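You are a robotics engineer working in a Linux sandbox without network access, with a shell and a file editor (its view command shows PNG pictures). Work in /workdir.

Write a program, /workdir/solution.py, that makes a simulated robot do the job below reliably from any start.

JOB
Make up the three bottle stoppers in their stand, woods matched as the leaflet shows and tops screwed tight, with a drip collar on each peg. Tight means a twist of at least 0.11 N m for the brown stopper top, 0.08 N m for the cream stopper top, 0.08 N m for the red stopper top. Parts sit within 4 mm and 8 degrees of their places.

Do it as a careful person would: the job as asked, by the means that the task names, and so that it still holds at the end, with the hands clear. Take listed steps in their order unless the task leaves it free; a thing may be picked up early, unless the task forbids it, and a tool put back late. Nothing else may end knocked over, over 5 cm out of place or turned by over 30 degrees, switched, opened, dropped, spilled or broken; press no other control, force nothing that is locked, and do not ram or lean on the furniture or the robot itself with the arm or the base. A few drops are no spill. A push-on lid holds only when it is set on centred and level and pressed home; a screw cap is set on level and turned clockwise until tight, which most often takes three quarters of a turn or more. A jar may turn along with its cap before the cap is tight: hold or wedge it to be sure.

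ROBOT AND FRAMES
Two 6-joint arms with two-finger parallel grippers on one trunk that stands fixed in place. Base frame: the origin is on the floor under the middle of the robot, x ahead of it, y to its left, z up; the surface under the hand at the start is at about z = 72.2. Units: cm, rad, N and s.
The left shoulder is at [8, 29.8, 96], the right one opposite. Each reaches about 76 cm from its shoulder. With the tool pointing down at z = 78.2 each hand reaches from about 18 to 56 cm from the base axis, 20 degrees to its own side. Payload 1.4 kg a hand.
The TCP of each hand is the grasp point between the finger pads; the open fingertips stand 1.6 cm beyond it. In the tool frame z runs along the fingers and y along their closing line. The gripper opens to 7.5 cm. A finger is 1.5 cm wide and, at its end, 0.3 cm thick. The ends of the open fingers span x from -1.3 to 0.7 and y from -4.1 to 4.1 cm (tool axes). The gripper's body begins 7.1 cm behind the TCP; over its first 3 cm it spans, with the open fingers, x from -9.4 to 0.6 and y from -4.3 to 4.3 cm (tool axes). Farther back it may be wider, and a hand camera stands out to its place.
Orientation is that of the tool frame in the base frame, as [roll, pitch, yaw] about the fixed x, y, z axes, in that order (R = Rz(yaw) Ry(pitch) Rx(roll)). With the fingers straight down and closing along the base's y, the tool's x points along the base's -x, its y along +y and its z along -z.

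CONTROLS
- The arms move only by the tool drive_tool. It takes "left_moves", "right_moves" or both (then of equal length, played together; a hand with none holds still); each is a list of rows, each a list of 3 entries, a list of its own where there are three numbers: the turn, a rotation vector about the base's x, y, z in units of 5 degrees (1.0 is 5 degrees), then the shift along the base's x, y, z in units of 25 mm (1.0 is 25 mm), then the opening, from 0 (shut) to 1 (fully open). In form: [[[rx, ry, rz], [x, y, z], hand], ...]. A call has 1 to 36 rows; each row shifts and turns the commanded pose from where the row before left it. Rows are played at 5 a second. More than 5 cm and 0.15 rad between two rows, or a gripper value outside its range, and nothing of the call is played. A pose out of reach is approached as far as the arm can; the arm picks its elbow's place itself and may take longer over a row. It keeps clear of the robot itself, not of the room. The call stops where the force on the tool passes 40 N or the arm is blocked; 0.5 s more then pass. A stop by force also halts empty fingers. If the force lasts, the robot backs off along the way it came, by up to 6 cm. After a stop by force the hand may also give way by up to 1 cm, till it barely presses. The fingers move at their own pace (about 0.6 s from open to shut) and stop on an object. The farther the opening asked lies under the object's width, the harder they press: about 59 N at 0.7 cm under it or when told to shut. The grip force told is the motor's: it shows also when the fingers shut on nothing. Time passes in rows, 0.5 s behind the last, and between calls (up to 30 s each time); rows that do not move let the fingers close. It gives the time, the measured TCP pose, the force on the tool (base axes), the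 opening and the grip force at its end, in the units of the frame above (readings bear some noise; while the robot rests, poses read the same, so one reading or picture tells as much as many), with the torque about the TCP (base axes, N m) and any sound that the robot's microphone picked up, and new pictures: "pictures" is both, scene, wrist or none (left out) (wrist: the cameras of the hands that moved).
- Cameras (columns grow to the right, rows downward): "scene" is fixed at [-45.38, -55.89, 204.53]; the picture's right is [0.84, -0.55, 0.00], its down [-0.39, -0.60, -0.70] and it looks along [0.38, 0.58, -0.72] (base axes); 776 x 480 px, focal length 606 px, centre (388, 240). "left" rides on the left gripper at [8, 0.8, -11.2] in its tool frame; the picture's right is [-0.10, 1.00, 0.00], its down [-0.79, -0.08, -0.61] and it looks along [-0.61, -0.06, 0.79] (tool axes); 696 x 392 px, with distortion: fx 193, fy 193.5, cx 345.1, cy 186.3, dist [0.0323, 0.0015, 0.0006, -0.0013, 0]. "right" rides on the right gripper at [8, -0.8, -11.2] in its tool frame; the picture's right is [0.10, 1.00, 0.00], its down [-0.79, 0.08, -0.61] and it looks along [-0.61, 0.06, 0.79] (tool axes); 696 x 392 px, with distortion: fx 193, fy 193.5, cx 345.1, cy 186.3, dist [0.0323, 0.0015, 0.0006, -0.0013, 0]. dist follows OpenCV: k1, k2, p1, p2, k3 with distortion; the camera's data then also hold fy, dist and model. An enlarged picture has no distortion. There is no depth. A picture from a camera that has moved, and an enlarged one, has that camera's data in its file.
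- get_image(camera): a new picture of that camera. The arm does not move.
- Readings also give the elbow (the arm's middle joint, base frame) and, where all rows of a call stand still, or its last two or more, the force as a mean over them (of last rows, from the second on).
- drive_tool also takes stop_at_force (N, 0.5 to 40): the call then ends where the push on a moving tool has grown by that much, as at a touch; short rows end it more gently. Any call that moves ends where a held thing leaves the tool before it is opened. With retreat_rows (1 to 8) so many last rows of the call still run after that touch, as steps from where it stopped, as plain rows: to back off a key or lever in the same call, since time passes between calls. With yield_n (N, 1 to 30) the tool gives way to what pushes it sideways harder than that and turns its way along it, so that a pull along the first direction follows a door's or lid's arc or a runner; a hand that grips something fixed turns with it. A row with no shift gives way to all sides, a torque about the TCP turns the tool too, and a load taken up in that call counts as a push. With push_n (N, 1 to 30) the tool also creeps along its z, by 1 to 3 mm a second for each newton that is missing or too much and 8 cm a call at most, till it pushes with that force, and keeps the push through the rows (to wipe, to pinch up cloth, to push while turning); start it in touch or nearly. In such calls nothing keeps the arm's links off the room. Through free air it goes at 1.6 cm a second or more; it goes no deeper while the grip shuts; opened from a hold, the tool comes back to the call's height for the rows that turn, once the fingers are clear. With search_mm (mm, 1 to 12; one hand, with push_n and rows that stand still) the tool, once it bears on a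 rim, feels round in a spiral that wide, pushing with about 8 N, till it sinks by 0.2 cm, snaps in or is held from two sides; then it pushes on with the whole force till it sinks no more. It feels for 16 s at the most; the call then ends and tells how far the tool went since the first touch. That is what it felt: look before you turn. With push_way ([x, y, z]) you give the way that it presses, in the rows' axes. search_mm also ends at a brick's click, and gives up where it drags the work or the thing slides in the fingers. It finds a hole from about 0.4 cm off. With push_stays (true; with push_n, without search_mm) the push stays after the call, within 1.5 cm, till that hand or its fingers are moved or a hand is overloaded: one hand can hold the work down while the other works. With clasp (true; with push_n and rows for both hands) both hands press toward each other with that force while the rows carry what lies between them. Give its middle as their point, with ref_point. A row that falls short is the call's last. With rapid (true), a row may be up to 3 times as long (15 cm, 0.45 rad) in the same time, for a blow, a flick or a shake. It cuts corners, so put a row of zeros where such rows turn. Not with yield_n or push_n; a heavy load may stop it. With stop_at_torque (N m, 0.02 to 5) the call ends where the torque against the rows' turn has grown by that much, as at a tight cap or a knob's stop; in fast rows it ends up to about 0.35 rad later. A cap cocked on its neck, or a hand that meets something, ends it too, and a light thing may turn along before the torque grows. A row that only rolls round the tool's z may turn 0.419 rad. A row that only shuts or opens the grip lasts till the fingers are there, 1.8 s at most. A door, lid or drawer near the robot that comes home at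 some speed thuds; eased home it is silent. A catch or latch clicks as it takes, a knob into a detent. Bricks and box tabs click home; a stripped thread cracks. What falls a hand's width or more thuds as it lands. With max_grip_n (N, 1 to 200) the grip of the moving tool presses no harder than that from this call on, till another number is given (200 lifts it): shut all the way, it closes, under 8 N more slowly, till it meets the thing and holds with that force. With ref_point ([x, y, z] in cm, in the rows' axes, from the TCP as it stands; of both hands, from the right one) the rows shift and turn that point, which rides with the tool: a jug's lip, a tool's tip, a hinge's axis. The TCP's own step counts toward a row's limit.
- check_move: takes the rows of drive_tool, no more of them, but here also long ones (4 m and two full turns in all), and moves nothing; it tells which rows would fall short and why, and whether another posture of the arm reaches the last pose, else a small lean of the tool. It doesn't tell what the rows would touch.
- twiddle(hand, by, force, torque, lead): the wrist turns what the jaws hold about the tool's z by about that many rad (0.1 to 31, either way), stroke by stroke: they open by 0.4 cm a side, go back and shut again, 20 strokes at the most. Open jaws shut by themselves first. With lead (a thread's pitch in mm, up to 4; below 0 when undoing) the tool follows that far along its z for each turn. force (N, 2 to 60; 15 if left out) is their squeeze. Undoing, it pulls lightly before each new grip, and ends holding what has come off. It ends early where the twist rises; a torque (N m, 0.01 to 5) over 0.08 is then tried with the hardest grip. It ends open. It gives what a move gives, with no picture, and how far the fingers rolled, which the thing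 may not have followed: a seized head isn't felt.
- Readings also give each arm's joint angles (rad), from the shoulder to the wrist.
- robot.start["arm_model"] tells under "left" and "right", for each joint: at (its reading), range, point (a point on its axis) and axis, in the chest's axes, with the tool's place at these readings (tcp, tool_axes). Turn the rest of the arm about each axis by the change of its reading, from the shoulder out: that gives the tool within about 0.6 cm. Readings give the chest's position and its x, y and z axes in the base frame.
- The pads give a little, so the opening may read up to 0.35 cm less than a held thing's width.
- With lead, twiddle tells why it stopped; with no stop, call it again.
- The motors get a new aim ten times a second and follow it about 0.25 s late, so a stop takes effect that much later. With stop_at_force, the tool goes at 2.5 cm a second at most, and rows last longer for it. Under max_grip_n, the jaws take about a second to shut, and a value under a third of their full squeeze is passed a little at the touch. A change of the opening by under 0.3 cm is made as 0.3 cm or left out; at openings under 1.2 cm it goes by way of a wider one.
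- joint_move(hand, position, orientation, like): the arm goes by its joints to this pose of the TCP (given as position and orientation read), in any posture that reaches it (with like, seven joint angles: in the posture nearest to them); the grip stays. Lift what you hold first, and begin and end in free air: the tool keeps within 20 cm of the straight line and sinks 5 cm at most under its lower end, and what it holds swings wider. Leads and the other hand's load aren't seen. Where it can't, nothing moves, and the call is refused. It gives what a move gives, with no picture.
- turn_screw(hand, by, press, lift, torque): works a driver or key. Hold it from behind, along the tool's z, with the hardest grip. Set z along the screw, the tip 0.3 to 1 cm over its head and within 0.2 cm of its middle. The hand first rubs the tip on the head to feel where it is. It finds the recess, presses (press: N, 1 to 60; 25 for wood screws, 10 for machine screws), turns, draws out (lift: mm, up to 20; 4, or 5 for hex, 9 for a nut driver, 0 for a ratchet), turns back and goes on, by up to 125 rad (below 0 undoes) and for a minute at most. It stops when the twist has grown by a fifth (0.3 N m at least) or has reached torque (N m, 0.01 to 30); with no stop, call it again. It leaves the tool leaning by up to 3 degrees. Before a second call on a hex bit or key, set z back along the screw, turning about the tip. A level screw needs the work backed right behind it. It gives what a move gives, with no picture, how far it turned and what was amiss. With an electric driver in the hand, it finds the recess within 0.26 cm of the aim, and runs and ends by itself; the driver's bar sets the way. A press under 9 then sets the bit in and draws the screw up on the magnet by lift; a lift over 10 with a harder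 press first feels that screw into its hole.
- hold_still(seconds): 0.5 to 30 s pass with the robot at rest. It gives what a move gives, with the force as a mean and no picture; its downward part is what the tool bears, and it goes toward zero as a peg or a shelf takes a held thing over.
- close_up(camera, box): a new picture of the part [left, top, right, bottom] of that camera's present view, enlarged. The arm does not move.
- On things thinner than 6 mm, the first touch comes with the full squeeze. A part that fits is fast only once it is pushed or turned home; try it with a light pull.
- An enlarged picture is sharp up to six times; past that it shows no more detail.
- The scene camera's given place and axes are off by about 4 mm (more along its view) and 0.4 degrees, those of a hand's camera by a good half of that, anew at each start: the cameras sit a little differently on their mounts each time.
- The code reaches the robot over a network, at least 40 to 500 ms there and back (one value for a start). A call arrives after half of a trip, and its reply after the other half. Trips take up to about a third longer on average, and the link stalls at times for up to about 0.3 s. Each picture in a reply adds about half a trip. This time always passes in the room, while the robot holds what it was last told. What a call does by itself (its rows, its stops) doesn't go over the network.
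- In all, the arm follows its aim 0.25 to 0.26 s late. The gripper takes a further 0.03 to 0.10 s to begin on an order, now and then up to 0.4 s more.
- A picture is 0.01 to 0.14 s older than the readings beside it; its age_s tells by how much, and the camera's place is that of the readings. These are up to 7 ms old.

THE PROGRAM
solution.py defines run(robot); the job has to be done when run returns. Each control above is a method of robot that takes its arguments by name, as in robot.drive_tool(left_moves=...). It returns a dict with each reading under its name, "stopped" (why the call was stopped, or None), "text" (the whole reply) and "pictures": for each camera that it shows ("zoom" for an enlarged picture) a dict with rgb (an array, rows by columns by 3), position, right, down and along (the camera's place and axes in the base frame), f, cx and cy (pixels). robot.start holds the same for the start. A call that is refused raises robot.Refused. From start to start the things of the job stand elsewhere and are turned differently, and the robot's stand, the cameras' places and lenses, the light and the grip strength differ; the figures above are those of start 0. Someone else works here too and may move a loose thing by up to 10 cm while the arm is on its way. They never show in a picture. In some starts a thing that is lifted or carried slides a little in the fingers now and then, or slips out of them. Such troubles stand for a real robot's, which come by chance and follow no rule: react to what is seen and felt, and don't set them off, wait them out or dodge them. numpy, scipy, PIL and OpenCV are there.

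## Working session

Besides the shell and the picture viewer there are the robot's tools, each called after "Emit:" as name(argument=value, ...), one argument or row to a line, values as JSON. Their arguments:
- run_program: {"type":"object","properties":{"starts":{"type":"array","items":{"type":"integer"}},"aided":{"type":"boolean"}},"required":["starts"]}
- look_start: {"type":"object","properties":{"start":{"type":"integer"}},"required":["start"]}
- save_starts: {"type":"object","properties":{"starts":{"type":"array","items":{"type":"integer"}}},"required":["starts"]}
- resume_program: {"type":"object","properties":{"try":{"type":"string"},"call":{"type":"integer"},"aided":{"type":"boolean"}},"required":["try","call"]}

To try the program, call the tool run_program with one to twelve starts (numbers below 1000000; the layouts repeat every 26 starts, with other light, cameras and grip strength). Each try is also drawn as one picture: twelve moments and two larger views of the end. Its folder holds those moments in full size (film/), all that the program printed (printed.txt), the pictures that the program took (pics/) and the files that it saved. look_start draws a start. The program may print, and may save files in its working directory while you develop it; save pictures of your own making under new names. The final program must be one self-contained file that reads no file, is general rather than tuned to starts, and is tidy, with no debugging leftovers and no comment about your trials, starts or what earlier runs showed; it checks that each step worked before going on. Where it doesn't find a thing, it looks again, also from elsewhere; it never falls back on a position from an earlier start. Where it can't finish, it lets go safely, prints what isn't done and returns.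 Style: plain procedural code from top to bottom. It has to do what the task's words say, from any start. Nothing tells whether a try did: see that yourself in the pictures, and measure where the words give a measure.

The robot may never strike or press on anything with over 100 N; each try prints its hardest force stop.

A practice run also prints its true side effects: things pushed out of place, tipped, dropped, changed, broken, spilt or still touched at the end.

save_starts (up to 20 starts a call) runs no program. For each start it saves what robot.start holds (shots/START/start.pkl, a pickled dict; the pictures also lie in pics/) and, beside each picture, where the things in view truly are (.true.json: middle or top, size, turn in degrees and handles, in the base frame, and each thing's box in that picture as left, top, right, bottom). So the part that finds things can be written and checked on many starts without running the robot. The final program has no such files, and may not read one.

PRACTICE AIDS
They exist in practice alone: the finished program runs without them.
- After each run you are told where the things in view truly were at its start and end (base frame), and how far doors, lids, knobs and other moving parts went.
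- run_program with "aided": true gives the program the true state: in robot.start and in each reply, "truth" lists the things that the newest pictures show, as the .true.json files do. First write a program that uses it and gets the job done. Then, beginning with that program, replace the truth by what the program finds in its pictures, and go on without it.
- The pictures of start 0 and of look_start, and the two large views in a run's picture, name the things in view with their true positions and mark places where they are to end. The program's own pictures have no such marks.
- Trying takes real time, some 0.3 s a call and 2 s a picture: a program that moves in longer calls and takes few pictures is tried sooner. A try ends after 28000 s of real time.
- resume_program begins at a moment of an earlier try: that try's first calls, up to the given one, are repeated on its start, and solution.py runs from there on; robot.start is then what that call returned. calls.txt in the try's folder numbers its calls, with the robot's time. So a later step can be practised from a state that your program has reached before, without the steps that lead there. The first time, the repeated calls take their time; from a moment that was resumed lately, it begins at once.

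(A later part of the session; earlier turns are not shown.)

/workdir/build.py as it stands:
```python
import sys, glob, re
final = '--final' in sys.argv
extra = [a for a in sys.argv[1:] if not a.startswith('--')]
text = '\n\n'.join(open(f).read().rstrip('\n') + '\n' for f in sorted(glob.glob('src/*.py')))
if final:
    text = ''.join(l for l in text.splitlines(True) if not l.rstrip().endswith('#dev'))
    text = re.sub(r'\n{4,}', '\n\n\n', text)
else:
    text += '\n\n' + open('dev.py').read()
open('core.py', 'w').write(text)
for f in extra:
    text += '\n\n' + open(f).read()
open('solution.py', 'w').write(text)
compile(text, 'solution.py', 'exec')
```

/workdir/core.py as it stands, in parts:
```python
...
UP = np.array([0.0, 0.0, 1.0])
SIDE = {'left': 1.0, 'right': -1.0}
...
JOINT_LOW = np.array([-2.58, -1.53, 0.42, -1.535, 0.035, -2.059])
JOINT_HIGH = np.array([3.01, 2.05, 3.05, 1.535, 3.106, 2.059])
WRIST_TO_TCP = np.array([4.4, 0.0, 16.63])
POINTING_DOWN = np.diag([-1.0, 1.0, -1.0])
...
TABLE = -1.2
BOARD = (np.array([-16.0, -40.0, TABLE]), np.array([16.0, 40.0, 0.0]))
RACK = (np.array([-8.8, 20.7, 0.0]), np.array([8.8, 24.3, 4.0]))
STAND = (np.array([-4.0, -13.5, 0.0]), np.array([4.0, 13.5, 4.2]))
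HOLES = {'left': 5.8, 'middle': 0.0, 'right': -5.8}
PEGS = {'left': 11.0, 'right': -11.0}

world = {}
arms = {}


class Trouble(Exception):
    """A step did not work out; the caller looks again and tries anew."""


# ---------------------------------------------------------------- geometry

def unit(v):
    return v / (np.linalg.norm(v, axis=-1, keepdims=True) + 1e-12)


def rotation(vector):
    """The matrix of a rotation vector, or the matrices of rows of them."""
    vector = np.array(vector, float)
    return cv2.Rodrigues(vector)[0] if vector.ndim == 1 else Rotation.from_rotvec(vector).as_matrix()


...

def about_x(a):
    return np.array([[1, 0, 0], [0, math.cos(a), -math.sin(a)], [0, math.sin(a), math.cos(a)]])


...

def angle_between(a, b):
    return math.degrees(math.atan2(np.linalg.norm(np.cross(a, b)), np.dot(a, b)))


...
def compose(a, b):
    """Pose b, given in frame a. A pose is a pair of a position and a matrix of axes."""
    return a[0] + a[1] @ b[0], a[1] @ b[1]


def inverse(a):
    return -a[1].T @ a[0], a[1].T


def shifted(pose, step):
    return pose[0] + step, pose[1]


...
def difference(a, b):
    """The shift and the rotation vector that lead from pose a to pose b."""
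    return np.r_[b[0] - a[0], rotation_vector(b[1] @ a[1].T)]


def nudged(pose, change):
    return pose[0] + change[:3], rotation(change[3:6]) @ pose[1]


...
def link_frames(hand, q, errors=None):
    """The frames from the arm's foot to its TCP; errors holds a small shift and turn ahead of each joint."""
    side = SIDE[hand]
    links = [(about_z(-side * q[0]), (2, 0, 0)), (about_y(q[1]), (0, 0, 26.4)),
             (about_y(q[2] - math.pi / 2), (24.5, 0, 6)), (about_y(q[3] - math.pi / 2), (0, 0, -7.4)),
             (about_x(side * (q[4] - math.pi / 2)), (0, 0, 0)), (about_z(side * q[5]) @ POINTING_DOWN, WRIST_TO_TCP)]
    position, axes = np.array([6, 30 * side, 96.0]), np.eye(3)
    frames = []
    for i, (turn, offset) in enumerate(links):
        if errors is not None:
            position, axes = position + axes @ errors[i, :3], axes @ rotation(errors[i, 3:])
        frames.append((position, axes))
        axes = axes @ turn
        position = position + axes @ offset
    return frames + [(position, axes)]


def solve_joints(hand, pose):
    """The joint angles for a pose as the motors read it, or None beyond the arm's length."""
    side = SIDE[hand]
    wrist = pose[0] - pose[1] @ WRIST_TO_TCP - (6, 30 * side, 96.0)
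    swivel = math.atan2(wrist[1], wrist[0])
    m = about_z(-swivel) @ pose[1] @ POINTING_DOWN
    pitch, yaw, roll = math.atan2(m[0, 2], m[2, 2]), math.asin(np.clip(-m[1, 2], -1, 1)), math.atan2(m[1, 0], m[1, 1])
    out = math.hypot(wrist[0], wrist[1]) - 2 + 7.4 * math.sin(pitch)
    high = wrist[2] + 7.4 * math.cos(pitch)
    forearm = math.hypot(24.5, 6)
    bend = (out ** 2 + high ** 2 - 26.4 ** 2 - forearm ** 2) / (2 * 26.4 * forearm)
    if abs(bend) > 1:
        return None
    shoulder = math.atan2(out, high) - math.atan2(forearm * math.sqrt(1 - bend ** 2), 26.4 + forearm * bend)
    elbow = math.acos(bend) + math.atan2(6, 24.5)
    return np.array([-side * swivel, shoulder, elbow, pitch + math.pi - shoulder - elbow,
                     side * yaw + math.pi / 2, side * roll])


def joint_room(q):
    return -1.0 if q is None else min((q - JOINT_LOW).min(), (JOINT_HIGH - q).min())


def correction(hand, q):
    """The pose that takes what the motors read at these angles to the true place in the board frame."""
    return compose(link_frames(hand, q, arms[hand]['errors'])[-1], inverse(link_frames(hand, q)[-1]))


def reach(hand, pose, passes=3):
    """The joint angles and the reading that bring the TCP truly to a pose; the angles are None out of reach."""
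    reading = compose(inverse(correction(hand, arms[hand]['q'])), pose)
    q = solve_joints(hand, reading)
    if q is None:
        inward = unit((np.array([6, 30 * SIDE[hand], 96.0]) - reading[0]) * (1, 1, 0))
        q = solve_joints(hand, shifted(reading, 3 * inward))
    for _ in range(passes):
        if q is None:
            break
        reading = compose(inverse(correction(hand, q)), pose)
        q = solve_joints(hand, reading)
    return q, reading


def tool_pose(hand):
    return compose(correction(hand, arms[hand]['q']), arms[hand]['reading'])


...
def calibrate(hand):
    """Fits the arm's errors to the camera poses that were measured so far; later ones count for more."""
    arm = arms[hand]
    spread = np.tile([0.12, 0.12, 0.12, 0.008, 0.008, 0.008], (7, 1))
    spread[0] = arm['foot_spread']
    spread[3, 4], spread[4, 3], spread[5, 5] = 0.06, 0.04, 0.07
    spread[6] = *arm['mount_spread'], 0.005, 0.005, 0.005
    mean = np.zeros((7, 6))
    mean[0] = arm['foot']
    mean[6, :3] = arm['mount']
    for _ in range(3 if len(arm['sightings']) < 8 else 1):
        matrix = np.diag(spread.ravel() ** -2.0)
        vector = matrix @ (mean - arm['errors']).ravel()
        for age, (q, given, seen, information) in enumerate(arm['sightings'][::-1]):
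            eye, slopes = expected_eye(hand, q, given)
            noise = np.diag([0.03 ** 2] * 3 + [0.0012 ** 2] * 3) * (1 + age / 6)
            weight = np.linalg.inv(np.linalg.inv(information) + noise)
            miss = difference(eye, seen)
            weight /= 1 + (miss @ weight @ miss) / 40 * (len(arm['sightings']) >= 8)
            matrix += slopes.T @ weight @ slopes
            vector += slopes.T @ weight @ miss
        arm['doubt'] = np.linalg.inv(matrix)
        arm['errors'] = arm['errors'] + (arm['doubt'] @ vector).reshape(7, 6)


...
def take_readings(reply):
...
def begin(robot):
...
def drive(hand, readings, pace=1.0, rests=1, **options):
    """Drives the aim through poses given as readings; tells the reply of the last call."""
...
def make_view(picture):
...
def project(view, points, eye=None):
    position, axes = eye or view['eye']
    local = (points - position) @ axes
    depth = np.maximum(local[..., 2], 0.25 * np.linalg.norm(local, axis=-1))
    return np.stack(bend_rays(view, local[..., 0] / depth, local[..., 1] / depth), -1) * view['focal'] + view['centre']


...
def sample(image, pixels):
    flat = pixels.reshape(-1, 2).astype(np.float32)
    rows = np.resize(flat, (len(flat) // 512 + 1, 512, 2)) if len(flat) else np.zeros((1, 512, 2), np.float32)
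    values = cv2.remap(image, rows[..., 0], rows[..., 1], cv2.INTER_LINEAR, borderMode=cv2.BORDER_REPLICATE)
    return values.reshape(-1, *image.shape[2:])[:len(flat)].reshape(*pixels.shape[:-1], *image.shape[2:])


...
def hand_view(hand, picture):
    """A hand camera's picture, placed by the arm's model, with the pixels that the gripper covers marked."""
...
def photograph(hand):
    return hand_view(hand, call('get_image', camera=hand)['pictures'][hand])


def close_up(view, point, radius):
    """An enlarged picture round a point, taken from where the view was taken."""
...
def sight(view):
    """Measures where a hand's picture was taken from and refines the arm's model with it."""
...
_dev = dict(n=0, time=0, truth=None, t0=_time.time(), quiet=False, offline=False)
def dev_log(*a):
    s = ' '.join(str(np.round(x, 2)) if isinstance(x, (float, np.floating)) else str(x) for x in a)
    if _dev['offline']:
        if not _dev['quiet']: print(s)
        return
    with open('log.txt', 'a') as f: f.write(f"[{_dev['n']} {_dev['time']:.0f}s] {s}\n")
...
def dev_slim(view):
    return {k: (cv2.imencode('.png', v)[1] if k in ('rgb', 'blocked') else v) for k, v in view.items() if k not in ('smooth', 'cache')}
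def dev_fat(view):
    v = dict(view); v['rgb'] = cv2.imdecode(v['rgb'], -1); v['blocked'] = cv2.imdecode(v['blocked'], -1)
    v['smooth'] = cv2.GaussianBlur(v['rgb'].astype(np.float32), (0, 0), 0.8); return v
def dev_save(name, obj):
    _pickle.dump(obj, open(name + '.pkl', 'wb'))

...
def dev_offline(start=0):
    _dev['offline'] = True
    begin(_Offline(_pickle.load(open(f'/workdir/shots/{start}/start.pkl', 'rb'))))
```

```bash
cd /workdir; cat runs/008_start0/log.txt | cut -c1-150; grep -c False runs/008_start*/log.txt; python - <<'E'
import sys; sys.path.insert(0,'/workdir')
from core import *
import pickle
ims=[]
for st in range(4):
    d=pickle.load(open(f'/workdir/runs/008_start{st}/survey.pkl','rb'))
    for hand in SIDE:
        vs=[dev_fat(v) for v in d['views'] if v['hand']==hand]
        m=np.max([v['smooth'].max(2) for v in vs],0)
        ims.append(cv2.resize(m[140:270,270:440],None,fx=2,fy=2,interpolation=cv2.INTER_CUBIC))
cv2.imwrite('v/m.png',np.vstack([np.hstack(ims[:4]),np.hstack(ims[4:])]))
E
```

```text
[3 6s] sight left True 28.56 317 0.75 [ 5.39 -8.18  1.    1.66  5.46  1.28] 2.92
[5 10s] sight left True 1.21 200 0.77 [ 0.41 -0.26 -0.05 -0.16 -0.18 -0.13] 2.14
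[7 12s] sight left True 0.41 182 0.76 [-0.23  0.16  0.11  0.14  0.4  -0.09] 3.51
[9 15s] sight left True 0.33 295 0.81 [-0.34  0.15 -0.02 -0.13  0.1   0.04] 6.05
[11 18s] sight left True 0.35 255 0.84 [-0.25 -0.09  0.01 -0.17  0.07 -0.1 ] 2.81
[13 22s] sight left True 0.31 262 0.85 [-0.11 -0.1   0.04  0.35 -0.07  0.03] 2.33
[15 24s] sight left True 0.31 142 0.81 [-0.06  0.05  0.04  0.12 -0.06  0.02] 0.51
[17 31s] sight left True 0.31 240 0.77 [-0.09  0.01  0.01 -0.04 -0.13 -0.05] 0.54
[20 38s] sight right True 3.52 331 0.81 [-2.38 -0.41  0.59  1.22  1.35 -2.67] 2.9
[22 40s] sight right True 0.38 219 0.74 [-0.01  0.08 -0.08  0.02 -0.36  0.12] 1.79
[24 42s] sight right True 0.39 156 0.83 [-0.15  0.09  0.02 -0.05  0.28 -0.09] 1.54
[26 44s] sight right True 0.36 302 0.89 [-0.18 -0.2  -0.18 -0.04  0.08 -0.2 ] 3.82
[28 47s] sight right True 0.37 180 0.93 [-0.09  0.1  -0.12  0.12  0.14 -0.  ] 1.64
[30 50s] sight right True 0.36 322 0.89 [ 0.02  0.14 -0.04 -0.33  0.1   0.24] 2.36
[32 52s] sight right True 0.34 168 0.8 [-0.06 -0.09 -0.01 -0.14 -0.06  0.03] 0.57
[34 57s] sight right True 0.32 205 0.95 [-0.17  0.1  -0.01 -0.03 -0.07  0.14] 1.87
runs/008_start0/log.txt:0
runs/008_start1/log.txt:0
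runs/008_start2/log.txt:0
runs/008_start3/log.txt:0[ WARN:0@3.547] global loadsave.cpp:1063 imwrite_ Unsupported depth image for selected encoder is fallbacked to CV_8U.
```

View /workdir/v/m.png

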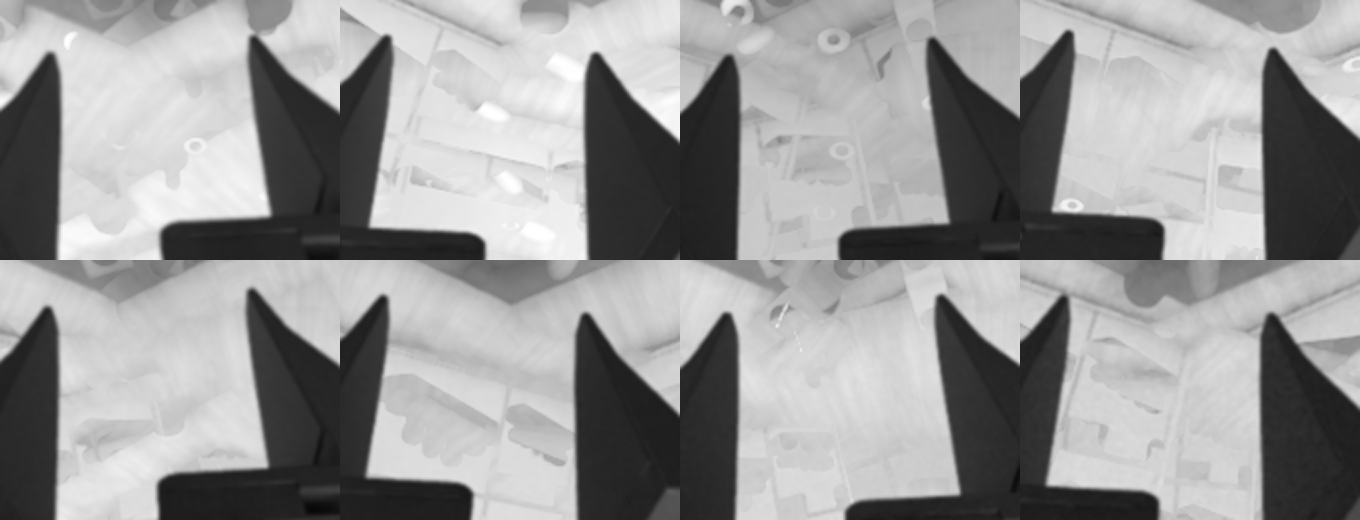

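```bash
cd /workdir; cat >> src/b_vision.py <<'E'


def measure_mount(hand, views):
    """Finds how the camera sits on the hand from the dark fingertips, against the brightest of the pictures."""
    bright = np.max([view['smooth'].max(2) for view in views], 0)
    view = views[0]
    eye = compose(inverse(view['reading']), view['given'])
    tips = np.array([[0.6, side * (view['width'] / 2 + 0.12), 1.55] for side in (-1, 1)])
    seen = []
    for pixel in project(view, tips, eye):
        patch = sample(bright, pixel + np.stack(np.meshgrid(np.arange(-18, 18, 0.25), np.arange(-14, 22, 0.25)), -1))
        low, high = np.percentile(patch, (3, 60))
        labels = cv2.connectedComponents(np.uint8(patch < (low + high) / 2))[1]
        rows, columns = np.nonzero((labels > 0) & np.isin(labels, labels[-1]))
        if high < low + 40 or len(rows) == 0 or rows.min() == 0:
            return
        seen.append(pixel + (columns[rows < rows.min() + 12].mean() / 4 - 18, rows.min() / 4 - 14))
    mount = np.zeros(3)
    for _ in range(3):
        pixels = project(view, tips, shifted(eye, mount))
        slopes = np.array([(project(view, tips, shifted(eye, mount + 0.01 * e)) - pixels).ravel() / 0.01 for e in np.eye(3)])
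        mount += np.linalg.lstsq(slopes.T, (seen - pixels).ravel(), rcond=None)[0]
    dev_log('mount', hand, mount, (seen - pixels).ravel(), arms[hand]['errors'][6, :3])  #dev
    if np.linalg.norm(mount) < 1.0:
        arms[hand].update(mount=mount, mount_spread=np.full(3, 0.04))
        calibrate(hand)
E
python build.py; python - <<'E'
import sys; sys.path.insert(0,'/workdir')
from core import *
import core,pickle
for st in range(4):
    d=pickle.load(open(f'/workdir/runs/008_start{st}/survey.pkl','rb'))
    dev_offline(st); arms.update(d['arms'])
    for hand in SIDE:
        measure_mount(hand,[dev_fat(v) for v in d['views'] if v['hand']==hand])
core._dev['quiet']=True
M={h:[] for h in SIDE}
for st in range(26):
    dev_offline(st)
    for hand in SIDE:
        measure_mount(hand,[hand_view(hand,world['robot'].start['pictures'][hand])])
        if arms[hand]['mount'].any(): M[hand].append(arms[hand]['mount'])
for h in M: print(h,len(M[h]),np.mean(M[h],0),np.median(M[h],0),np.std(M[h],0))
print([ (round(pickle.load(open(f'shots/{s}/start.pkl','rb'))['pictures']['left']['f'],1)) for s in range(8)])
print([ compose(inverse(arms[h]['reading']),make_view(world['robot'].start['pictures'][h])['eye']) for h in SIDE])
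E
```

```text
mount left [0.07 0.02 0.07] [-0.01 -0.11  0.01  0.1 ] [ 0.12  0.08 -0.58]
mount right [-0.13  0.05  0.48] [-0.01  0.11  0.01 -0.12] [-0.12 -0.08 -0.22]
mount left [ 0.13 -0.07  0.08] [ 0.    0.03 -0.   -0.03] [ 0.18  0.13 -0.38]
mount right [-0.08 -0.    0.06] [-0.    0.04  0.   -0.04] [-0.04 -0.01 -0.39]
mount left [-0.1   0.02 -0.06] [ 0.01  0.1  -0.01 -0.1 ] [-0.04  0.09 -0.44]
mount right [0.14 0.25 0.04] [ 0.01 -0.16 -0.01  0.16] [ 0.17  0.15 -0.31]
mount left [-0.29 -0.14  0.65] [-0.01 -0.09  0.01  0.08] [-0.17 -0.05 -0.15]
mount right [-0.07  0.09  0.34] [ 0.   -0.05 -0.    0.05] [ 0.02  0.09 -0.25]
left 22 [-0.11  0.03  0.03] [-0.13  0.02  0.13] [0.28 0.17 0.37]
right 25 [-0.14  0.08  0.15] [-0.2   0.02  0.22] [0.18 0.15 0.35]
[193.0, 193.0, 193.0, 193.0, 193.0, 193.0, 193.0, 193.0]
[(array([  7.94,   0.73, -11.14]), array([[-0.1 , -0.79, -0.61],
       [ 1.  , -0.08, -0.06],
       [ 0.  , -0.61,  0.79]])), (array([  7.95,  -0.74, -11.21]), array([[ 0.1 , -0.79, -0.61],
       [ 1.  ,  0.08,  0.06],
       [ 0.  , -0.61,  0.79]]))]
```

```bash
cd /workdir; ls runs/005_start5/pics runs/006_start5/pics runs/004_start5/pics | grep -i zoom | head -40; ls v | head -60
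```

```text
001_zoom.json
001_zoom.png
002_zoom.json
002_zoom.png
003_zoom.json
003_zoom.png
004_zoom.json
004_zoom.png
005_zoom.json
005_zoom.png
006_zoom.json
006_zoom.png
007_zoom.json
007_zoom.png
008_zoom.json
008_zoom.png
009_zoom.json
009_zoom.png
010_zoom.json
010_zoom.png
011_zoom.json
011_zoom.png
012_zoom.json
012_zoom.png
013_zoom.json
013_zoom.png
015_zoom.json
015_zoom.png
016_zoom.json
016_zoom.png
017_zoom.json
017_zoom.png
018_zoom.json
018_zoom.png
019_zoom.json
019_zoom.png
020_zoom.json
020_zoom.png
030_zoom.json
030_zoom.png
a.png
b.png
m.png
sc0.png
sc1.png
sc2.png
```

```bash
cd /workdir; python - <<'E'
s=open('src/a_base.py').read()
i=s.index('def solve_joints'); j=s.index('def correction')
s=s[:i]+'''def solve_joints(hand, pose):
    """The joint angles for a pose (or many) as the motors read it; not numbers beyond the arm's length."""
    side = SIDE[hand]
    x, y, z = np.moveaxis(pose[0] - pose[1] @ WRIST_TO_TCP - (6, 30 * side, 96.0), -1, 0)
    swivel = np.arctan2(y, x)
    m = np.moveaxis(about_z(-swivel) @ pose[1] @ POINTING_DOWN, (-2, -1), (0, 1))
    pitch, yaw, roll = np.arctan2(m[0, 2], m[2, 2]), np.arcsin(np.clip(-m[1, 2], -1, 1)), np.arctan2(m[1, 0], m[1, 1])
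    out, high = np.hypot(x, y) - 2 + 7.4 * np.sin(pitch), z + 7.4 * np.cos(pitch)
    forearm = math.hypot(24.5, 6)
    bend = (out ** 2 + high ** 2 - 26.4 ** 2 - forearm ** 2) / (2 * 26.4 * forearm)
    bend = np.arccos(np.where(np.abs(bend) <= 1, bend, np.nan))
    shoulder = np.arctan2(out, high) - np.arctan2(forearm * np.sin(bend), 26.4 + forearm * np.cos(bend))
    elbow = bend + math.atan2(6, 24.5)
    return np.stack([-side * swivel, shoulder, elbow, pitch + math.pi - shoulder - elbow,
                     side * yaw + math.pi / 2, side * roll], -1)


def joint_room(q):
    return np.nan_to_num(np.minimum(q - JOINT_LOW, JOINT_HIGH - q).min(-1), nan=-1.0)


'''+s[j:]
i=s.index('def reach('); j=s.index('def tool_pose')
s=s[:i]+'''def rough_joints(hand, pose):
    """The joint angles that bring the TCP about to a true pose (or many), heeding the chief errors only."""
    errors = arms[hand]['errors']
    foot = np.array([6, 30 * SIDE[hand], 96.0])
    turn = rotation(errors[0, 3:])
    q = solve_joints(hand, ((pose[0] - foot - errors[0, :3]) @ turn + foot, turn.T @ pose[1]))
    return q - (0, errors[1, 4], errors[2, 4], errors[3, 4], SIDE[hand] * errors[4, 3], SIDE[hand] * errors[5, 5])


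def reach(hand, pose):
    """The joint angles and the reading that bring the TCP truly to a pose."""
    q = rough_joints(hand, pose)
    for _ in range(3):
        reading = compose(inverse(correction(hand, q if np.isfinite(q).all() else arms[hand]['q'])), pose)
        q = solve_joints(hand, reading)
    return q, reading


'''+s[j:]
i=s.index('def about_x'); j=s.index('def angle_between')
s=s[:i]+'''def about_axis(axis, angle):
    """The matrix (or matrices) of a turn about the x (0), y (1) or z (2) axis."""
    a, b = (axis + 1) % 3, (axis + 2) % 3
    matrix = np.zeros(np.shape(angle) + (3, 3))
    matrix[..., axis, axis] = 1
    matrix[..., a, a] = matrix[..., b, b] = np.cos(angle)
    matrix[..., b, a] = np.sin(angle)
    matrix[..., a, b] = -matrix[..., b, a]
    return matrix


def about_x(angle):
    return about_axis(0, angle)


def about_y(angle):
    return about_axis(1, angle)


def about_z(angle):
    return about_axis(2, angle)


def tool_axes(heading, lean):
    """Tool axes with a level closing line; the fingers lean from straight down toward the heading (degrees)."""
    return about_z(np.radians(heading)) @ about_y(-np.radians(lean)) @ POINTING_DOWN


def direction(heading, tilt):
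    """The unit vector that is tilted from straight up toward the heading (degrees)."""
    return about_z(np.radians(heading)) @ about_y(np.radians(tilt)) @ UP


'''+s[j:]
s=s.replace('''    """Pose b, given in frame a. A pose is a pair of a position and a matrix of axes."""
    return a[0] + a[1] @ b[0], a[1] @ b[1]
''','''    """Pose b, given in frame a. A pose is a pair of a position and a matrix of axes, or of stacks of them."""
    return a[0] + (a[1] @ b[0][..., None])[..., 0], a[1] @ b[1]
''')
s=s.replace('''    return -a[1].T @ a[0], a[1].T
''','''    back = np.swapaxes(a[1], -1, -2)
    return -(back @ a[0][..., None])[..., 0], back
''')
s=s.replace('''    spread[3, 4], spread[4, 3], spread[5, 5] = 0.06, 0.04, 0.07
''','''    spread[3, 4], spread[4, 3], spread[5, 5], spread[5, 2] = 0.06, 0.04, 0.07, 0.4
''')
s=s.replace('''    side = SIDE[hand]
    links = [(about_z(-side * q[0])''','''    side, q = SIDE[hand], q.T
    links = [(about_z(-side * q[0])''')
s=s.replace('''PEGS = {'left': 11.0, 'right': -11.0}
''','''PEGS = {'left': 11.0, 'right': -11.0}

# The parts are solids of revolution: rows of radius and height, from the end that goes down.
PROFILES = {
    'cone': [(0, 0), (0.33, 0), (0.9, 2.9), (0.95, 3.8), (1.25, 3.8), (1.25, 5.2), (0.4, 5.2), (0.4, 7.9), (0, 7.9)],
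    'ring': [(0.44, 0), (1.58, 0), (1.58, 1.6), (0.44, 1.6)],
    'collar': [(1.6, 0), (2.4, 0), (2.4, 2.0), (1.6, 2.0)],
    'red top': [(0, 0), (1.3, 0), (1.7, 2.0), (1.7, 2.9), (1.38, 3.7), (0, 3.7)],
    'brown top': [(0, 0), (1.3, 0), (1.1, 1.0), (1.6, 1.9), (1.8, 2.8), (1.4, 3.8), (0.7, 4.3), (0, 4.4)],
    'cream top': [(0, 0), (1.2, 0), (1.6, 1.0), (1.7, 2.0), (1.5, 3.3), (0.9, 4.5), (0, 4.9)],
    'peg': [(0, 0), (1.5, 0), (1.5, 2.4), (0, 2.4)]}
''')
open('src/a_base.py','w').write(s)
s=open('src/b_vision.py').read()
s=s.replace("[0.6, side * (view['width'] / 2 + 0.12), 1.55]","[0.65, side * (view['width'] / 2 + 0.17), 1.57]")
open('src/b_vision.py','w').write(s)
E
cat > src/d_motion.py <<'E'
# ---------------------------------------------------------------- keeping clear

def distance_table(profile):
    """The distance to a solid of revolution, by height (from -8) and radius, in steps of a millimetre."""
    corners = np.float32(profile) + (0, 8)
    return np.array([[-cv2.pointPolygonTest(corners, (r / 10, z / 10), True) for r in range(90)] for z in range(240)])


DISTANCES = {shape: distance_table(profile) for shape, profile in PROFILES.items()}

# Balls that fill a finger: height along the tool, radius, and places along the tool's x.
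FINGER = [(1.45, 0.15, (0.55, 0.1, -0.4)), (0.8, 0.22, (0.5, -0.3, -1.05)), (0.0, 0.28, (0.45, -0.6, -1.7)),
          (-1.0, 0.38, (0.35, -0.7, -1.7, -2.6)), (-2.0, 0.6, (0.1, -1.2, -2.4, -3.4)),
          (-3.3, 0.85, (-0.1, -1.8, -3.5, -5.2)), (-5.1, 1.2, (-0.5, -2.8, -5.0, -6.8, -8.4))]
PALM = ([(x, y, -7.8, 1.3) for x in (0, -2.7, -5.4, -8.1) for y in (-4.8, -2.4, 0, 2.4, 4.8)]
        + [(-4.4, 0, -11.5, 3.0), (-4.4, 0, -16.6, 4.0), (-4.4, 0, -22.0, 4.5), (2, 0, -12, 1.5), (5.5, 0, -12.5, 1.5)])


def hand_balls(hand, opening):
    """Rows of centre and radius, in tool axes, of balls that fill a hand."""
    fingers = [(x, side * (opening / 2 + r), z, r) for z, r, xs in FINGER for x in xs for side in (-1, 1)]
    return np.array(fingers + PALM + [(9, 0.8 * SIDE[hand], -12.5, 1.9)])


def part_balls(shape, pose):
    """Small balls round the skin of a part that has the given pose."""
    points = [r * direction(a, 90) + z * UP for r, z in PROFILES[shape] if r > 0 for a in range(0, 360, 45)]
    return np.c_[pose[0] + np.array(points) @ pose[1].T, np.zeros(len(points))]


def box_distance(points, box):
    out = np.maximum(box[0] - points, points - box[1])
    return np.linalg.norm(np.maximum(out, 0), axis=-1) + np.minimum(out.max(-1), 0)


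def part_distance(points, shape, pose):
    offset = points - pose[0]
    height = offset @ pose[1][:, 2]
    radius = np.sqrt(np.maximum((offset * offset).sum(-1) - height ** 2, 0))
    return DISTANCES[shape][np.clip(np.rint(height * 10) + 80, 0, 239).astype(int),
                            np.minimum(np.rint(radius * 10), 89).astype(int)]


def on_stand(y, z):
    return compose(world['stand'], (np.array([0.0, y, z]), np.eye(3)))


def gaps(poses, balls, skip=()):
    """For each pose, the least gap from the balls to the surfaces below and to everything else."""
    points = poses[0][..., None, :] + balls[:, :3] @ np.swapaxes(poses[1], -1, -2)
    radii = balls[:, 3]
    local = (points - world['stand'][0]) @ world['stand'][1]
    below = np.minimum(points[..., 2] - TABLE, box_distance(points, BOARD))
    below = np.minimum(below, np.where(np.abs(local[..., :2]).__lt__(STAND[1][:2]).all(-1), local[..., 2] - STAND[1][2], 9))
    beside = np.minimum(box_distance(points, RACK), box_distance(local, (STAND[0], STAND[1] - 0.6 * UP)))
    things = [('peg', on_stand(y, STAND[1][2]), 0) for name, y in PEGS.items() if name not in skip]
    things += [(part['shape'], part['pose'], part['doubt']) for part in world['parts']
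               if part['name'] not in skip and part['pose'] is not None]
    low, high = points.reshape(-1, 3).min(0) - 12, points.reshape(-1, 3).max(0) + 12
    for shape, pose, doubt in things:
        if (pose[0] > low).all() and (pose[0] < high).all():
            beside = np.minimum(beside, part_distance(points, shape, pose) - doubt)
    if world['leaflet'] is not None:
        frame, box = world['leaflet']
        beside = np.minimum(beside, box_distance((points - frame[0]) @ frame[1], box))
    return (below - radii).min(-1), (beside - radii).min(-1)


def loaded_balls(hand):
    arm = arms[hand]
    balls = hand_balls(hand, max(arm['opening'], arm['width']))
    return balls if arm['held'] is None else np.vstack([balls, part_balls(arm['held']['shape'], arm['hold'])])


# ---------------------------------------------------------------- moving

def joint_path(start, goal):
    return np.linspace(start, goal, int(np.abs(goal - start).max() / 0.06) + 2)


def route(hand, goal):
    """Joint angles that lead to the goal by way of raised poses, keeping well clear of everything."""
    arm = arms[hand]
    balls = loaded_balls(hand)
    foot = link_frames(hand, goal, arm['errors'])[0][0]

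    def clear(q):
        return np.minimum(*gaps(link_frames(hand, q, arm['errors'])[-1], balls))

    def raised(q):
        pose = link_frames(hand, q, arm['errors'])[-1]
        back = unit((foot - pose[0]) * (1, 1, 0))
        lifts = [rough_joints(hand, shifted(pose, up * UP + pull * back))
                 for up, pull in ((3, 0), (6, 0), (6, 3), (10, 0), (10, 4), (14, 2), (14, 8), (20, 12))]
        return [q] + [lift for lift in lifts if joint_room(lift) > 0.02]

    def fault(a, b, ends):
        path = joint_path(a, b)
        places = link_frames(hand, path, arm['errors'])[-1][0]
        wanted = np.min([gap - 0.15 + 0.2 * np.linalg.norm((places - place) * (1.5, 1.5, 0.2), axis=1)
                         for place, gap in ends], 0)
        return max(0.0, (np.minimum(wanted, 3.0) - clear(path)).max())

    ends = [(link_frames(hand, q, arm['errors'])[-1][0], clear(q)) for q in (arm['q'], goal)]
    ups = [(q, fault(arm['q'], q, ends)) for q in raised(arm['q'])]
    downs = [(q, fault(q, goal, ends)) for q in raised(goal)]
    ways = [(30 * (f + g) + np.abs(np.diff([arm['q'], a, b, goal], axis=0)).max(1).sum(), a, b)
            for a, f in ups for b, g in downs]
    best = (math.inf,)
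    for cost, a, b in sorted(ways, key=lambda way: way[0]):
        if cost < best[0]:
            best = min(best, (cost + 30 * fault(a, b, ends), a, b), key=lambda way: way[0])
    dev_log('  route', hand, best[0]) if best[0] > 8 else None  #dev
    if best[0] > 60:
        raise Trouble('no clear way for the arm')
    return [arm['q'], best[1], best[2], goal]


def travel_to_joints(hand, goal):
    stops = route(hand, goal)
    readings = []
    for a, b in zip(stops, stops[1:]):
        if np.abs(a - b).max() > 1e-6:
            readings += list(zip(*link_frames(hand, joint_path(a, b)[1:])[-1])) + [link_frames(hand, b)[-1]]
    if readings and drive(hand, readings)['stopped']:
        raise Trouble('the arm was stopped on its way')


def travel(hand, pose):
    """Brings the TCP to a pose through free air."""
    q = reach(hand, pose)[0]
    if joint_room(q) < 0:
        raise Trouble('a pose is out of reach')
    travel_to_joints(hand, q)


def move(hand, pose, pace=0.4, **options):
    """Moves the TCP straight to a pose; the aim keeps the lead that it has over the reading."""
    arm = arms[hand]
    lead = np.clip(difference(arm['reading'], arm['aim']), -LEAD, LEAD)
    return drive(hand, [nudged(reach(hand, pose)[1], lead)], pace, **options)


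LEAD = np.array([0.8, 0.8, 0.8, 0.03, 0.03, 0.03])


def settle(hand, pose, within=0.08, tries=4):
    """Works the TCP up to a pose against the joints' friction and sag."""
    arm = arms[hand]
    reading = reach(hand, pose)[1]
    for _ in range(tries):
        miss = difference(arm['reading'], reading)
        if np.linalg.norm(miss[:3]) < within and np.linalg.norm(miss[3:]) < 0.02:
            break
        lead = np.clip(difference(reading, arm['aim']) + 0.8 * miss, -2 * LEAD, 2 * LEAD)
        drive(hand, [nudged(reading, lead)], 0.4, rests=0)
        dev_log('  settle', miss[:3], '->', difference(arm['reading'], reading) * [1, 1, 1, 57, 57, 57], 'lead', lead[:3])  #dev


def grip(hand, opening, **options):
    arms[hand]['opening'] = opening
    return drive(hand, [], **options)
E
python build.py; python - <<'E'
import sys,time; sys.path.insert(0,'/workdir')
t=time.time()
from core import *
print(time.time()-t)
import pickle
d=pickle.load(open(f'/workdir/runs/008_start2/survey.pkl','rb'))
dev_offline(2); arms.update(d['arms'])
P=(np.array([0,30,5.]),tool_axes(10,30))
q,r=reach('left',P); print(q,rough_joints('left',P),difference(link_frames('left',q,arms['left']['errors'])[-1],P))
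t=time.time(); print(route('left',q),time.time()-t)
E
```

```text
Traceback (most recent call last):
  File "<stdin>", line 3, in <module>
  File "/workdir/core.py", line 587, in <module>
    DISTANCES = {shape: distance_table(profile) for shape, profile in PROFILES.items()}
                        ~~~~~~~~~~~~~~^^^^^^^^^
  File "/workdir/core.py", line 584, in distance_table
    return np.array([[-cv2.pointPolygonTest(corners, (r / 10, z / 10), True) for r in range(90)] for z in range(240)])
                       ~~~~~~~~~~~~~~~~~~~~^^^^^^^^^^^^^^^^^^^^^^^^^^^^^^^^^
cv2.error: OpenCV(4.12.0) /io/opencv/modules/imgproc/src/geometry.cpp:105: error: (-215:Assertion failed) total >= 0 && (depth == CV_32S || depth == CV_32F) in function 'pointPolygonTest'
```

```bash
cd /workdir; sed -i 's/corners = np.float32(profile) + (0, 8)/corners = np.float32(np.add(profile, (0, 8)))/' src/d_motion.py
cat >> dev.py <<'E'
def dev_truth(hand=None, show=True):
    """truth in the board frame"""
    out = []
    for t in _dev['truth'] or []:
        if 'board' in t['name']: _dev['board'] = np.array(t['centre'][:2] + [73.4])
    for t in _dev['truth'] or []:
        out.append(dict(t, c=np.array(t['centre']) - _dev['board']))
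    return out
def dev_near(point, radius=6):
    return '; '.join(f"{t['name'].split()[0]} {t['name'].split()[-1]} {t['c']} y{t['yaw']:.0f} t{t['tilt']}" for t in dev_truth() if np.linalg.norm((t['c'] - point)[:2]) < radius and 'board' not in t['name'] or 'stand' in t['name'])
def dev_state(name):
    dev_save(name + '_%d' % _dev['n'], dict(arms=arms, world={k: ([dev_slim(x) for x in v] if k == 'views' else v) for k, v in world.items() if k != 'robot'}, n=_dev['n'], board=_dev.get('board')))
def dev_resume(robot, path):
    d = _pickle.load(open(path, 'rb'))
    begin(robot); arms.update(d['arms']); world.update(d.get('world', {})); _dev['n'] = d.get('n', 0); _dev['board'] = d.get('board')
    if 'world' in d: world['views'] = [dev_fat(v) for v in world['views']]
    take_readings(robot.start)
    return d
E
cat > exp3.py <<'E'
def look(hand, point, tag, zoom=None):
    v = photograph(hand); sight(v)
    dev_log(tag, 'tcp', tool_pose(hand)[0], 'w', arms[hand]['width'], dev_near(point))
    if zoom is not None: close_up(v, zoom, 4)
    return v
def force(hand, r): return np.r_[r[hand+'_ft_force'], r[hand+'_ft_torque']]
def grasp_pose(axis_point, heading, lean, pad=1.0):
    R = tool_axes(heading, lean)
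    return axis_point - pad*R[:, 2], R
def run(robot):
    d = dev_resume(robot, '/workdir/runs/008_start2/survey.pkl'); _dev['n'] = 34
    _dev['board'] = np.array([42.5, -1, 73.4])
    for hand in SIDE: measure_mount(hand, [dev_fat(v) for v in d['views'] if v['hand'] == hand])
    travel_to_joints('right', solve_joints('right', (np.array([22, -48, 97.]), tool_axes(-35, 0))))
    hand = 'left'
    cone = np.array([50.1, 33.1, 73.4]) - _dev['board']
    G = grasp_pose(cone + 4.75*UP, 0, 25)
    arms[hand]['opening'] = 5.0
    travel(hand, shifted(G, 6*UP)); look(hand, cone, 'hover', cone+4*UP)
    move(hand, G); settle(hand, G); look(hand, cone, 'at grasp')
    r = grip(hand, 0, max_grip_n=30); dev_log('grip', r[hand+'_width'], r[hand+'_gripper_force']); look(hand, cone, 'gripped')
    move(hand, shifted(G, 9*UP)); look(hand, cone, 'lifted', tool_pose(hand)[0])
    hole = np.array([6, -5.8, 4.2])
    P = grasp_pose(hole + (4.75-3.8)*UP, -38, 25)
    travel(hand, shifted(P, 7*UP)); look(hand, hole, 'over')
    H = shifted(P, 4.4*UP)
    move(hand, H); settle(hand, H); look(hand, hole, 'over2', hole+2*UP)
    r = move(hand, shifted(P, -0.8*UP), 0.2, stop_at_force=8); dev_log('down', force(hand, r), tool_pose(hand)[0]-P[0], 'aim', arms[hand]['aim'][0], arms[hand]['reading'][0])
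    look(hand, hole, 'in')
    r = drive(hand, [], rests=3); dev_log('rest', force(hand, r), arms[hand]['reading'][0])
    r = grip(hand, 4.5); look(hand, hole, 'released'); dev_log('reading', arms[hand]['reading'][0])
    move(hand, shifted(P, 6*UP)); look(hand, hole, 'up', hole+2*UP); dev_log('aim-reading', arms[hand]['aim'][0]-arms[hand]['reading'][0])
    dev_state('cone')
    ring = np.array([37.8, 29.7, 73.4]) - _dev['board']
    G = grasp_pose(ring + 0.95*UP, 0, 25, 1.15)
    arms[hand]['opening'] = 5.2
    travel(hand, shifted(G, 14*UP)); move(hand, shifted(G, 4*UP)); look(hand, ring, 'hover', ring+1*UP)
    move(hand, G); settle(hand, G); look(hand, ring, 'at grasp')
    r = grip(hand, 0, max_grip_n=30); dev_log('grip', r[hand+'_width'], r[hand+'_gripper_force']); look(hand, ring, 'gripped')
    move(hand, shifted(G, 14*UP)); look(hand, ring, 'lifted', tool_pose(hand)[0])
    P = grasp_pose(hole + (1.4+0.95)*UP, -38, 25, 1.15)
    travel(hand, shifted(P, 7*UP))
    H = shifted(P, 3.3*UP)
    move(hand, H); settle(hand, H); look(hand, hole, 'over2', hole+4*UP)
    dev_state('ringover')
    r = move(hand, shifted(P, -0.5*UP), 0.2, stop_at_force=6); dev_log('down', force(hand, r), tool_pose(hand)[0]-P[0])
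    look(hand, hole, 'in', hole+4*UP)
    dev_state('ringdown')
E
python build.py exp3.py; python - <<'E'
import sys,time; sys.path.insert(0,'/workdir')
t=time.time()
from core import *
print(time.time()-t)
import pickle
d=pickle.load(open(f'/workdir/runs/008_start2/survey.pkl','rb'))
dev_offline(2); arms.update(d['arms'])
P=(np.array([0,30,5.]),tool_axes(10,30))
q,r=reach('left',P); print(q,rough_joints('left',P),difference(link_frames('left',q,arms['left']['errors'])[-1],P))
t=time.time(); print(route('left',q),time.time()-t)
print(reach('left',(np.array([6,-5.8,12.]),tool_axes(-38,25))))
E
```

```text
1.1596660614013672
[ 0.05  0.36  2.31 -0.07  1.69  0.19] [ 0.05  0.35  2.31 -0.06  1.68  0.19] [ 0. -0.  0. -0.  0.  0.]
[array([-0.81,  0.05,  1.82,  1.27,  1.57, -0.2 ]), array([-0.81,  0.05,  1.82,  1.27,  1.57, -0.2 ]), array([ 0.05,  0.36,  2.31, -0.07,  1.69,  0.19]), array([ 0.05,  0.36,  2.31, -0.07,  1.69,  0.19])] 0.05028486251831055
(array([0.72, 1.02, 0.81, 0.84, 1.58, 0.05]), (array([48.44, -7.46, 85.9 ]), array([[-0.7 ,  0.62,  0.35],
       [ 0.55,  0.78, -0.29],
       [-0.45, -0.01, -0.89]])))
```

Emit:
resume_program(
  try="008_start2",
  call=34,
  aided=true,
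)

```text
start 2: the program ran to its end; ended at 114 s after 53 calls; force stops 0; side effects: sp band0 is still touched; picture: runs/009_start2/film.png
truly, at the start (base frame, cm): steel stopper cone middle [30.4, 22.8, 77.3], turned -42.0 degrees; cream spacer ring middle [37.8, 29.7, 74.2], turned -80.0 degrees; steel stopper cone middle [44.1, 37.2, 77.3], turned 25.0 degrees; red spacer ring middle [57.6, 20.4, 74.2], turned 48.0 degrees; steel stopper cone middle [50.1, 33.1, 77.3], turned 126.0 degrees; brown spacer ring middle [43.9, 24.9, 74.2], turned -14.0 degrees; wide drip collar middle [49.3, -41.7, 74.2], turned 159.0 degrees; wide drip collar middle [28.9, -31.2, 74.4], turned -2.0 degrees; brown stopper top middle [32.2, -16.6, 75.1], turned -25.0 degrees; cream stopper top middle [31.8, -23.3, 75.1], turned -4.0 degrees; red stopper top middle [43.9, -31.1, 75.2], turned -103.0 degrees; stopper parts board middle [42.5, -1.0, 74.8], turned -90.0 degrees; walnut stopper stand middle [48.5, -1.0, 76.7], turned -90.0 degrees
truly, at the end (base frame, cm): steel stopper cone middle [30.4, 22.8, 77.3], turned -42.0 degrees; cream spacer ring middle [48.6, -6.8, 80.3], turned -117.0 degrees; steel stopper cone middle [44.1, 37.2, 77.3], turned 25.0 degrees; red spacer ring middle [57.6, 20.4, 74.2], turned 48.0 degrees; steel stopper cone middle [48.6, -6.8, 77.7], turned 79.0 degrees; wide drip collar middle [49.3, -41.7, 74.2], turned 159.0 degrees; wide drip collar middle [28.9, -31.2, 74.4], turned -2.0 degrees; brown stopper top middle [32.6, -16.1, 75.1], turned 22.0 degrees; cream stopper top middle [31.9, -24.8, 75.1], turned -89.0 degrees; red stopper top middle [43.9, -31.1, 75.2], turned -103.0 degrees; walnut stopper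 stand middle [48.5, -1.0, 76.7], turned -90.0 degrees; stopper parts board middle [42.5, -1.0, 74.8], turned -90.0 degrees; stopper set leaflet middle [79.7, 0.9, 85.5], turned -82.0 degrees
```

```bash
cd /workdir; cut -c1-330 runs/009_start2/log.txt; ls runs/009_start2/pics | grep png | tr '\n' ' '
```

```text
[34 0s] mount left [ 0.04  0.03 -0.22] [ 0.    0.05 -0.   -0.05] [-0.04  0.09 -0.44]
[34 0s] mount right [ 0.3   0.24 -0.09] [ 0.01 -0.11 -0.01  0.11] [ 0.17  0.15 -0.31]
[37 64s] sight left True 0.36 154 0.86 [ 0.01  0.06  0.04 -0.03  0.17  0.34] 1.55
[37 64s] hover tcp [ 7.23 34.22 11.68] w 4.99 steel cone [ 7.6 34.1  3.9] y126 t0; walnut stand [6.  0.  3.3] y-90 t0
[40 66s]   settle [-0.06 -0.02 -0.2 ] -> [-0.04  0.05 -0.1  -0.09  0.19 -0.13] lead [-0.11 -0.06 -0.17]
[41 67s]   settle [-0.04  0.05 -0.1 ] -> [-0.    0.03  0.01  0.27  0.07 -0.06] lead [-0.15 -0.02 -0.26]
[42 67s] sight left True 0.3 109 0.77 [ 0.05 -0.12  0.01 -0.03  0.18 -0.01] 1.34
[42 67s] at grasp tcp [ 7.19 34.    5.64] w 4.99 steel cone [ 7.6 34.1  3.9] y126 t0; walnut stand [6.  0.  3.3] y-90 t0
[43 69s] grip 2.4 25.7
[44 69s] sight left True 0.29 106 0.75 [ 0.05 -0.03  0.01  0.    0.15  0.05] 0.47
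[44 69s] gripped tcp [ 7.16 33.97  5.44] w 2.4 steel cone [ 7.6 34.   4. ] y124 t1; walnut stand [6.  0.  3.3] y-90 t0
[46 72s] sight left True 0.28 182 0.88 [-0.04  0.03 -0.02 -0.05  0.12 -0.11] 0.49
[46 72s] lifted tcp [ 6.62 33.98 14.  ] w 2.4 steel cone [ 7.1 34.  12.5] y124 t2; walnut stand [6.  0.  3.3] y-90 t0
[49 76s] sight left True 0.3 167 0.89 [ 0.06 -0.07 -0.    0.27  0.06 -0.09] 1.33
[49 76s] over tcp [ 5.46 -5.58 12.72] w 2.4 steel cone [ 5.8 -5.8 11. ] y86 t1; walnut stand [6.  0.  3.3] y-90 t0
[51 78s]   settle [-0.02 -0.07  0.12] -> [ 0.06 -0.09  0.33 -0.16 -0.37 -0.01] lead [ 0.23 -0.05  0.42]
[52 79s]   settle [ 0.06 -0.09  0.33] -> [-0.   -0.1   0.1   0.09 -0.05 -0.01] lead [ 0.27 -0.12  0.69]
[53 80s]   settle [-0.  -0.1  0.1] -> [ 0.03 -0.04  0.01  0.12  0.07 -0.03] lead [ 0.27 -0.2   0.77]
[54 80s] sight left True 0.28 156 0.87 [-0.06 -0.12 -0.04  0.22  0.15 -0.21] 2.58
[54 80s] over2 tcp [ 5.61 -5.54 10.41] w 2.4 steel cone [ 5.9 -5.9  8.7] y86 t1; walnut stand [6.  0.  3.3] y-90 t0
[56 81s]   call drive_tool {'stop_at_force': 8} STOPPED stopped in row 3 (left hand): the force on the tool changed by as much as was asked; the commanded pose now lies on the row's line, as far along as the tool got stopped in row 3 (left hand): the force on the tool changed by as much as was asked; the commanded pose now lies 
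[56 81s] down [ 0.7  -0.5  -0.4  -0.01 -0.01 -0.01] [-0.09 -0.12  3.78] aim [48.09 -7.36 83.58] [48.09 -7.36 83.58]
[57 81s] sight left True 0.28 154 0.87 [ 0.03 -0.02 -0.    0.16  0.08 -0.04] 0.46
[57 81s] in tcp [ 5.58 -5.67  9.82] w 2.4 steel cone [ 6.  -5.9  8.1] y86 t0; walnut stand [6.  0.  3.3] y-90 t0
[58 82s] rest [ 1.3  -0.5  -0.7   0.01  0.    0.01] [48.09 -7.35 83.57]
[60 84s] sight left True 0.28 153 0.85 [0.01 0.   0.03 0.13 0.01 0.01] 0.28
[60 84s] released tcp [ 5.56 -5.68  9.73] w 4.51 steel cone [ 6.1 -5.8  4.3] y79 t0; walnut stand [6.  0.  3.3] y-90 t0
[60 84s] reading [48.07 -7.38 83.49]
[62 85s] sight left True 0.28 148 0.85 [-0.07 -0.11  0.01  0.12  0.03 -0.12] 1.48
[62 85s] up tcp [ 5.6  -5.56 11.7 ] w 4.51 steel cone [ 6.1 -5.8  4.3] y79 t0; walnut stand [6.  0.  3.3] y-90 t0
[63 85s] aim-reading [0.08 0.02 0.45]
[66 93s] sight left True 0.29 217 0.82 [ 0.01  0.1   0.11  0.17 -0.09  0.05] 1.67
[66 93s] hover tcp [-5.27 30.72  6.16] w 5.18 cream ring [-4.7 30.7  0.8] y-80 t0; walnut stand [6.  0.  3.3] y-90 t0
[69 95s]   settle [-0.   -0.02  0.13] -> [ 0.02  0.02  0.12  0.06 -0.2  -0.02] lead [0.02 0.07 0.  ]
[70 96s]   settle [0.02 0.02 0.12] -> [ 0.05  0.02  0.02 -0.1   0.14  0.07] lead [0.03 0.09 0.1 ]
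[71 96s] sight left True 0.29 131 0.74 [ 0.    0.06  0.07 -0.03  0.02 -0.01] 0.54
[71 96s] at grasp tcp [-5.24 30.72  2.01] w 5.18 cream ring [-4.7 30.7  0.8] y-80 t0; walnut stand [6.  0.  3.3] y-90 t0
[72 98s] grip 3.07 26.7
[73 98s] sight left True 0.28 136 0.72 [ 0.03  0.04  0.02 -0.01  0.01 -0.1 ] 0.28
[73 98s] gripped tcp [-5.16 30.66  2.07] w 3.07 cream ring [-4.6 30.7  0.8] y-80 t0; walnut stand [6.  0.  3.3] y-90 t0
[75 101s] sight left True 0.28 310 0.79 [-0.01  0.01 -0.01  0.05 -0.04 -0.21] 0.58
[75 101s] lifted tcp [-5.26 30.75 16.01] w 3.07 cream ring [-4.7 30.7 14.7] y-80 t0; walnut stand [6.  0.  3.3] y-90 t0
[79 109s]   settle [0.09 0.04 0.09] -> [ 0.05  0.08  0.07  0.04 -0.12  0.03] lead [-0.22 -0.06 -0.33]
[80 110s]   settle [0.05 0.08 0.07] -> [ 0.06  0.13 -0.03  0.04 -0.12  0.03] lead [-0.17 -0.   -0.27]
[81 111s]   settle [ 0.06  0.13 -0.03] -> [ 0.07 -0.05  0.17 -0.38 -0.08 -0.04] lead [-0.12  0.1  -0.29]
[82 112s]   settle [ 0.07 -0.05  0.17] -> [ 0.06  0.01  0.39 -0.01 -0.01 -0.02] lead [-0.07  0.06 -0.16]
[83 112s] sight left True 0.28 140 0.78 [-0.01 -0.04  0.01  0.17  0.05 -0.02] 0.5
[83 112s] over2 tcp [ 5.55 -5.51 10.49] w 3.07 cream ring [ 6.1 -5.8  9.2] y-117 t0; steel cone [ 6.1 -5.8  4.3] y79 t0; walnut stand [6.  0.  3.3] y-90 t0
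[85 114s]   call drive_tool {'stop_at_force': 6} STOPPED stopped in row 6 (left hand): the force on the tool changed by as much as was asked; the commanded pose now lies on the row's line, as far along as the tool got stopped in row 6 (left hand): the force on the tool changed by as much as was asked; the commanded pose now lies
[85 114s] down [-1.7   0.5  -0.5   0.01 -0.03 -0.01] [0.06 0.09 0.63]
[86 114s] sight left True 0.27 147 0.83 [-0.04 -0.09  0.02  0.06  0.09 -0.19] 1.18
[86 114s] in tcp [ 5.66 -5.44  8.23] w 3.07 cream ring [ 6.1 -5.8  6.9] y-117 t0; steel cone [ 6.1 -5.8  4.3] y79 t0; walnut stand [6.  0.  3.3] y-90 t0
043_right.png 047_left.png 048_zoom.png 053_left.png 055_left.png 058_left.png 059_zoom.png 061_left.png 067_left.png 068_zoom.png 070_left.png 074_left.png 076_left.png 077_zoom.png 081_left.png 082_zoom.png 087_left.png 089_left.png 091_left.png 092_zoom.png 100_left.png 101_zoom.png 104_left.png 105_zoom.png 
```

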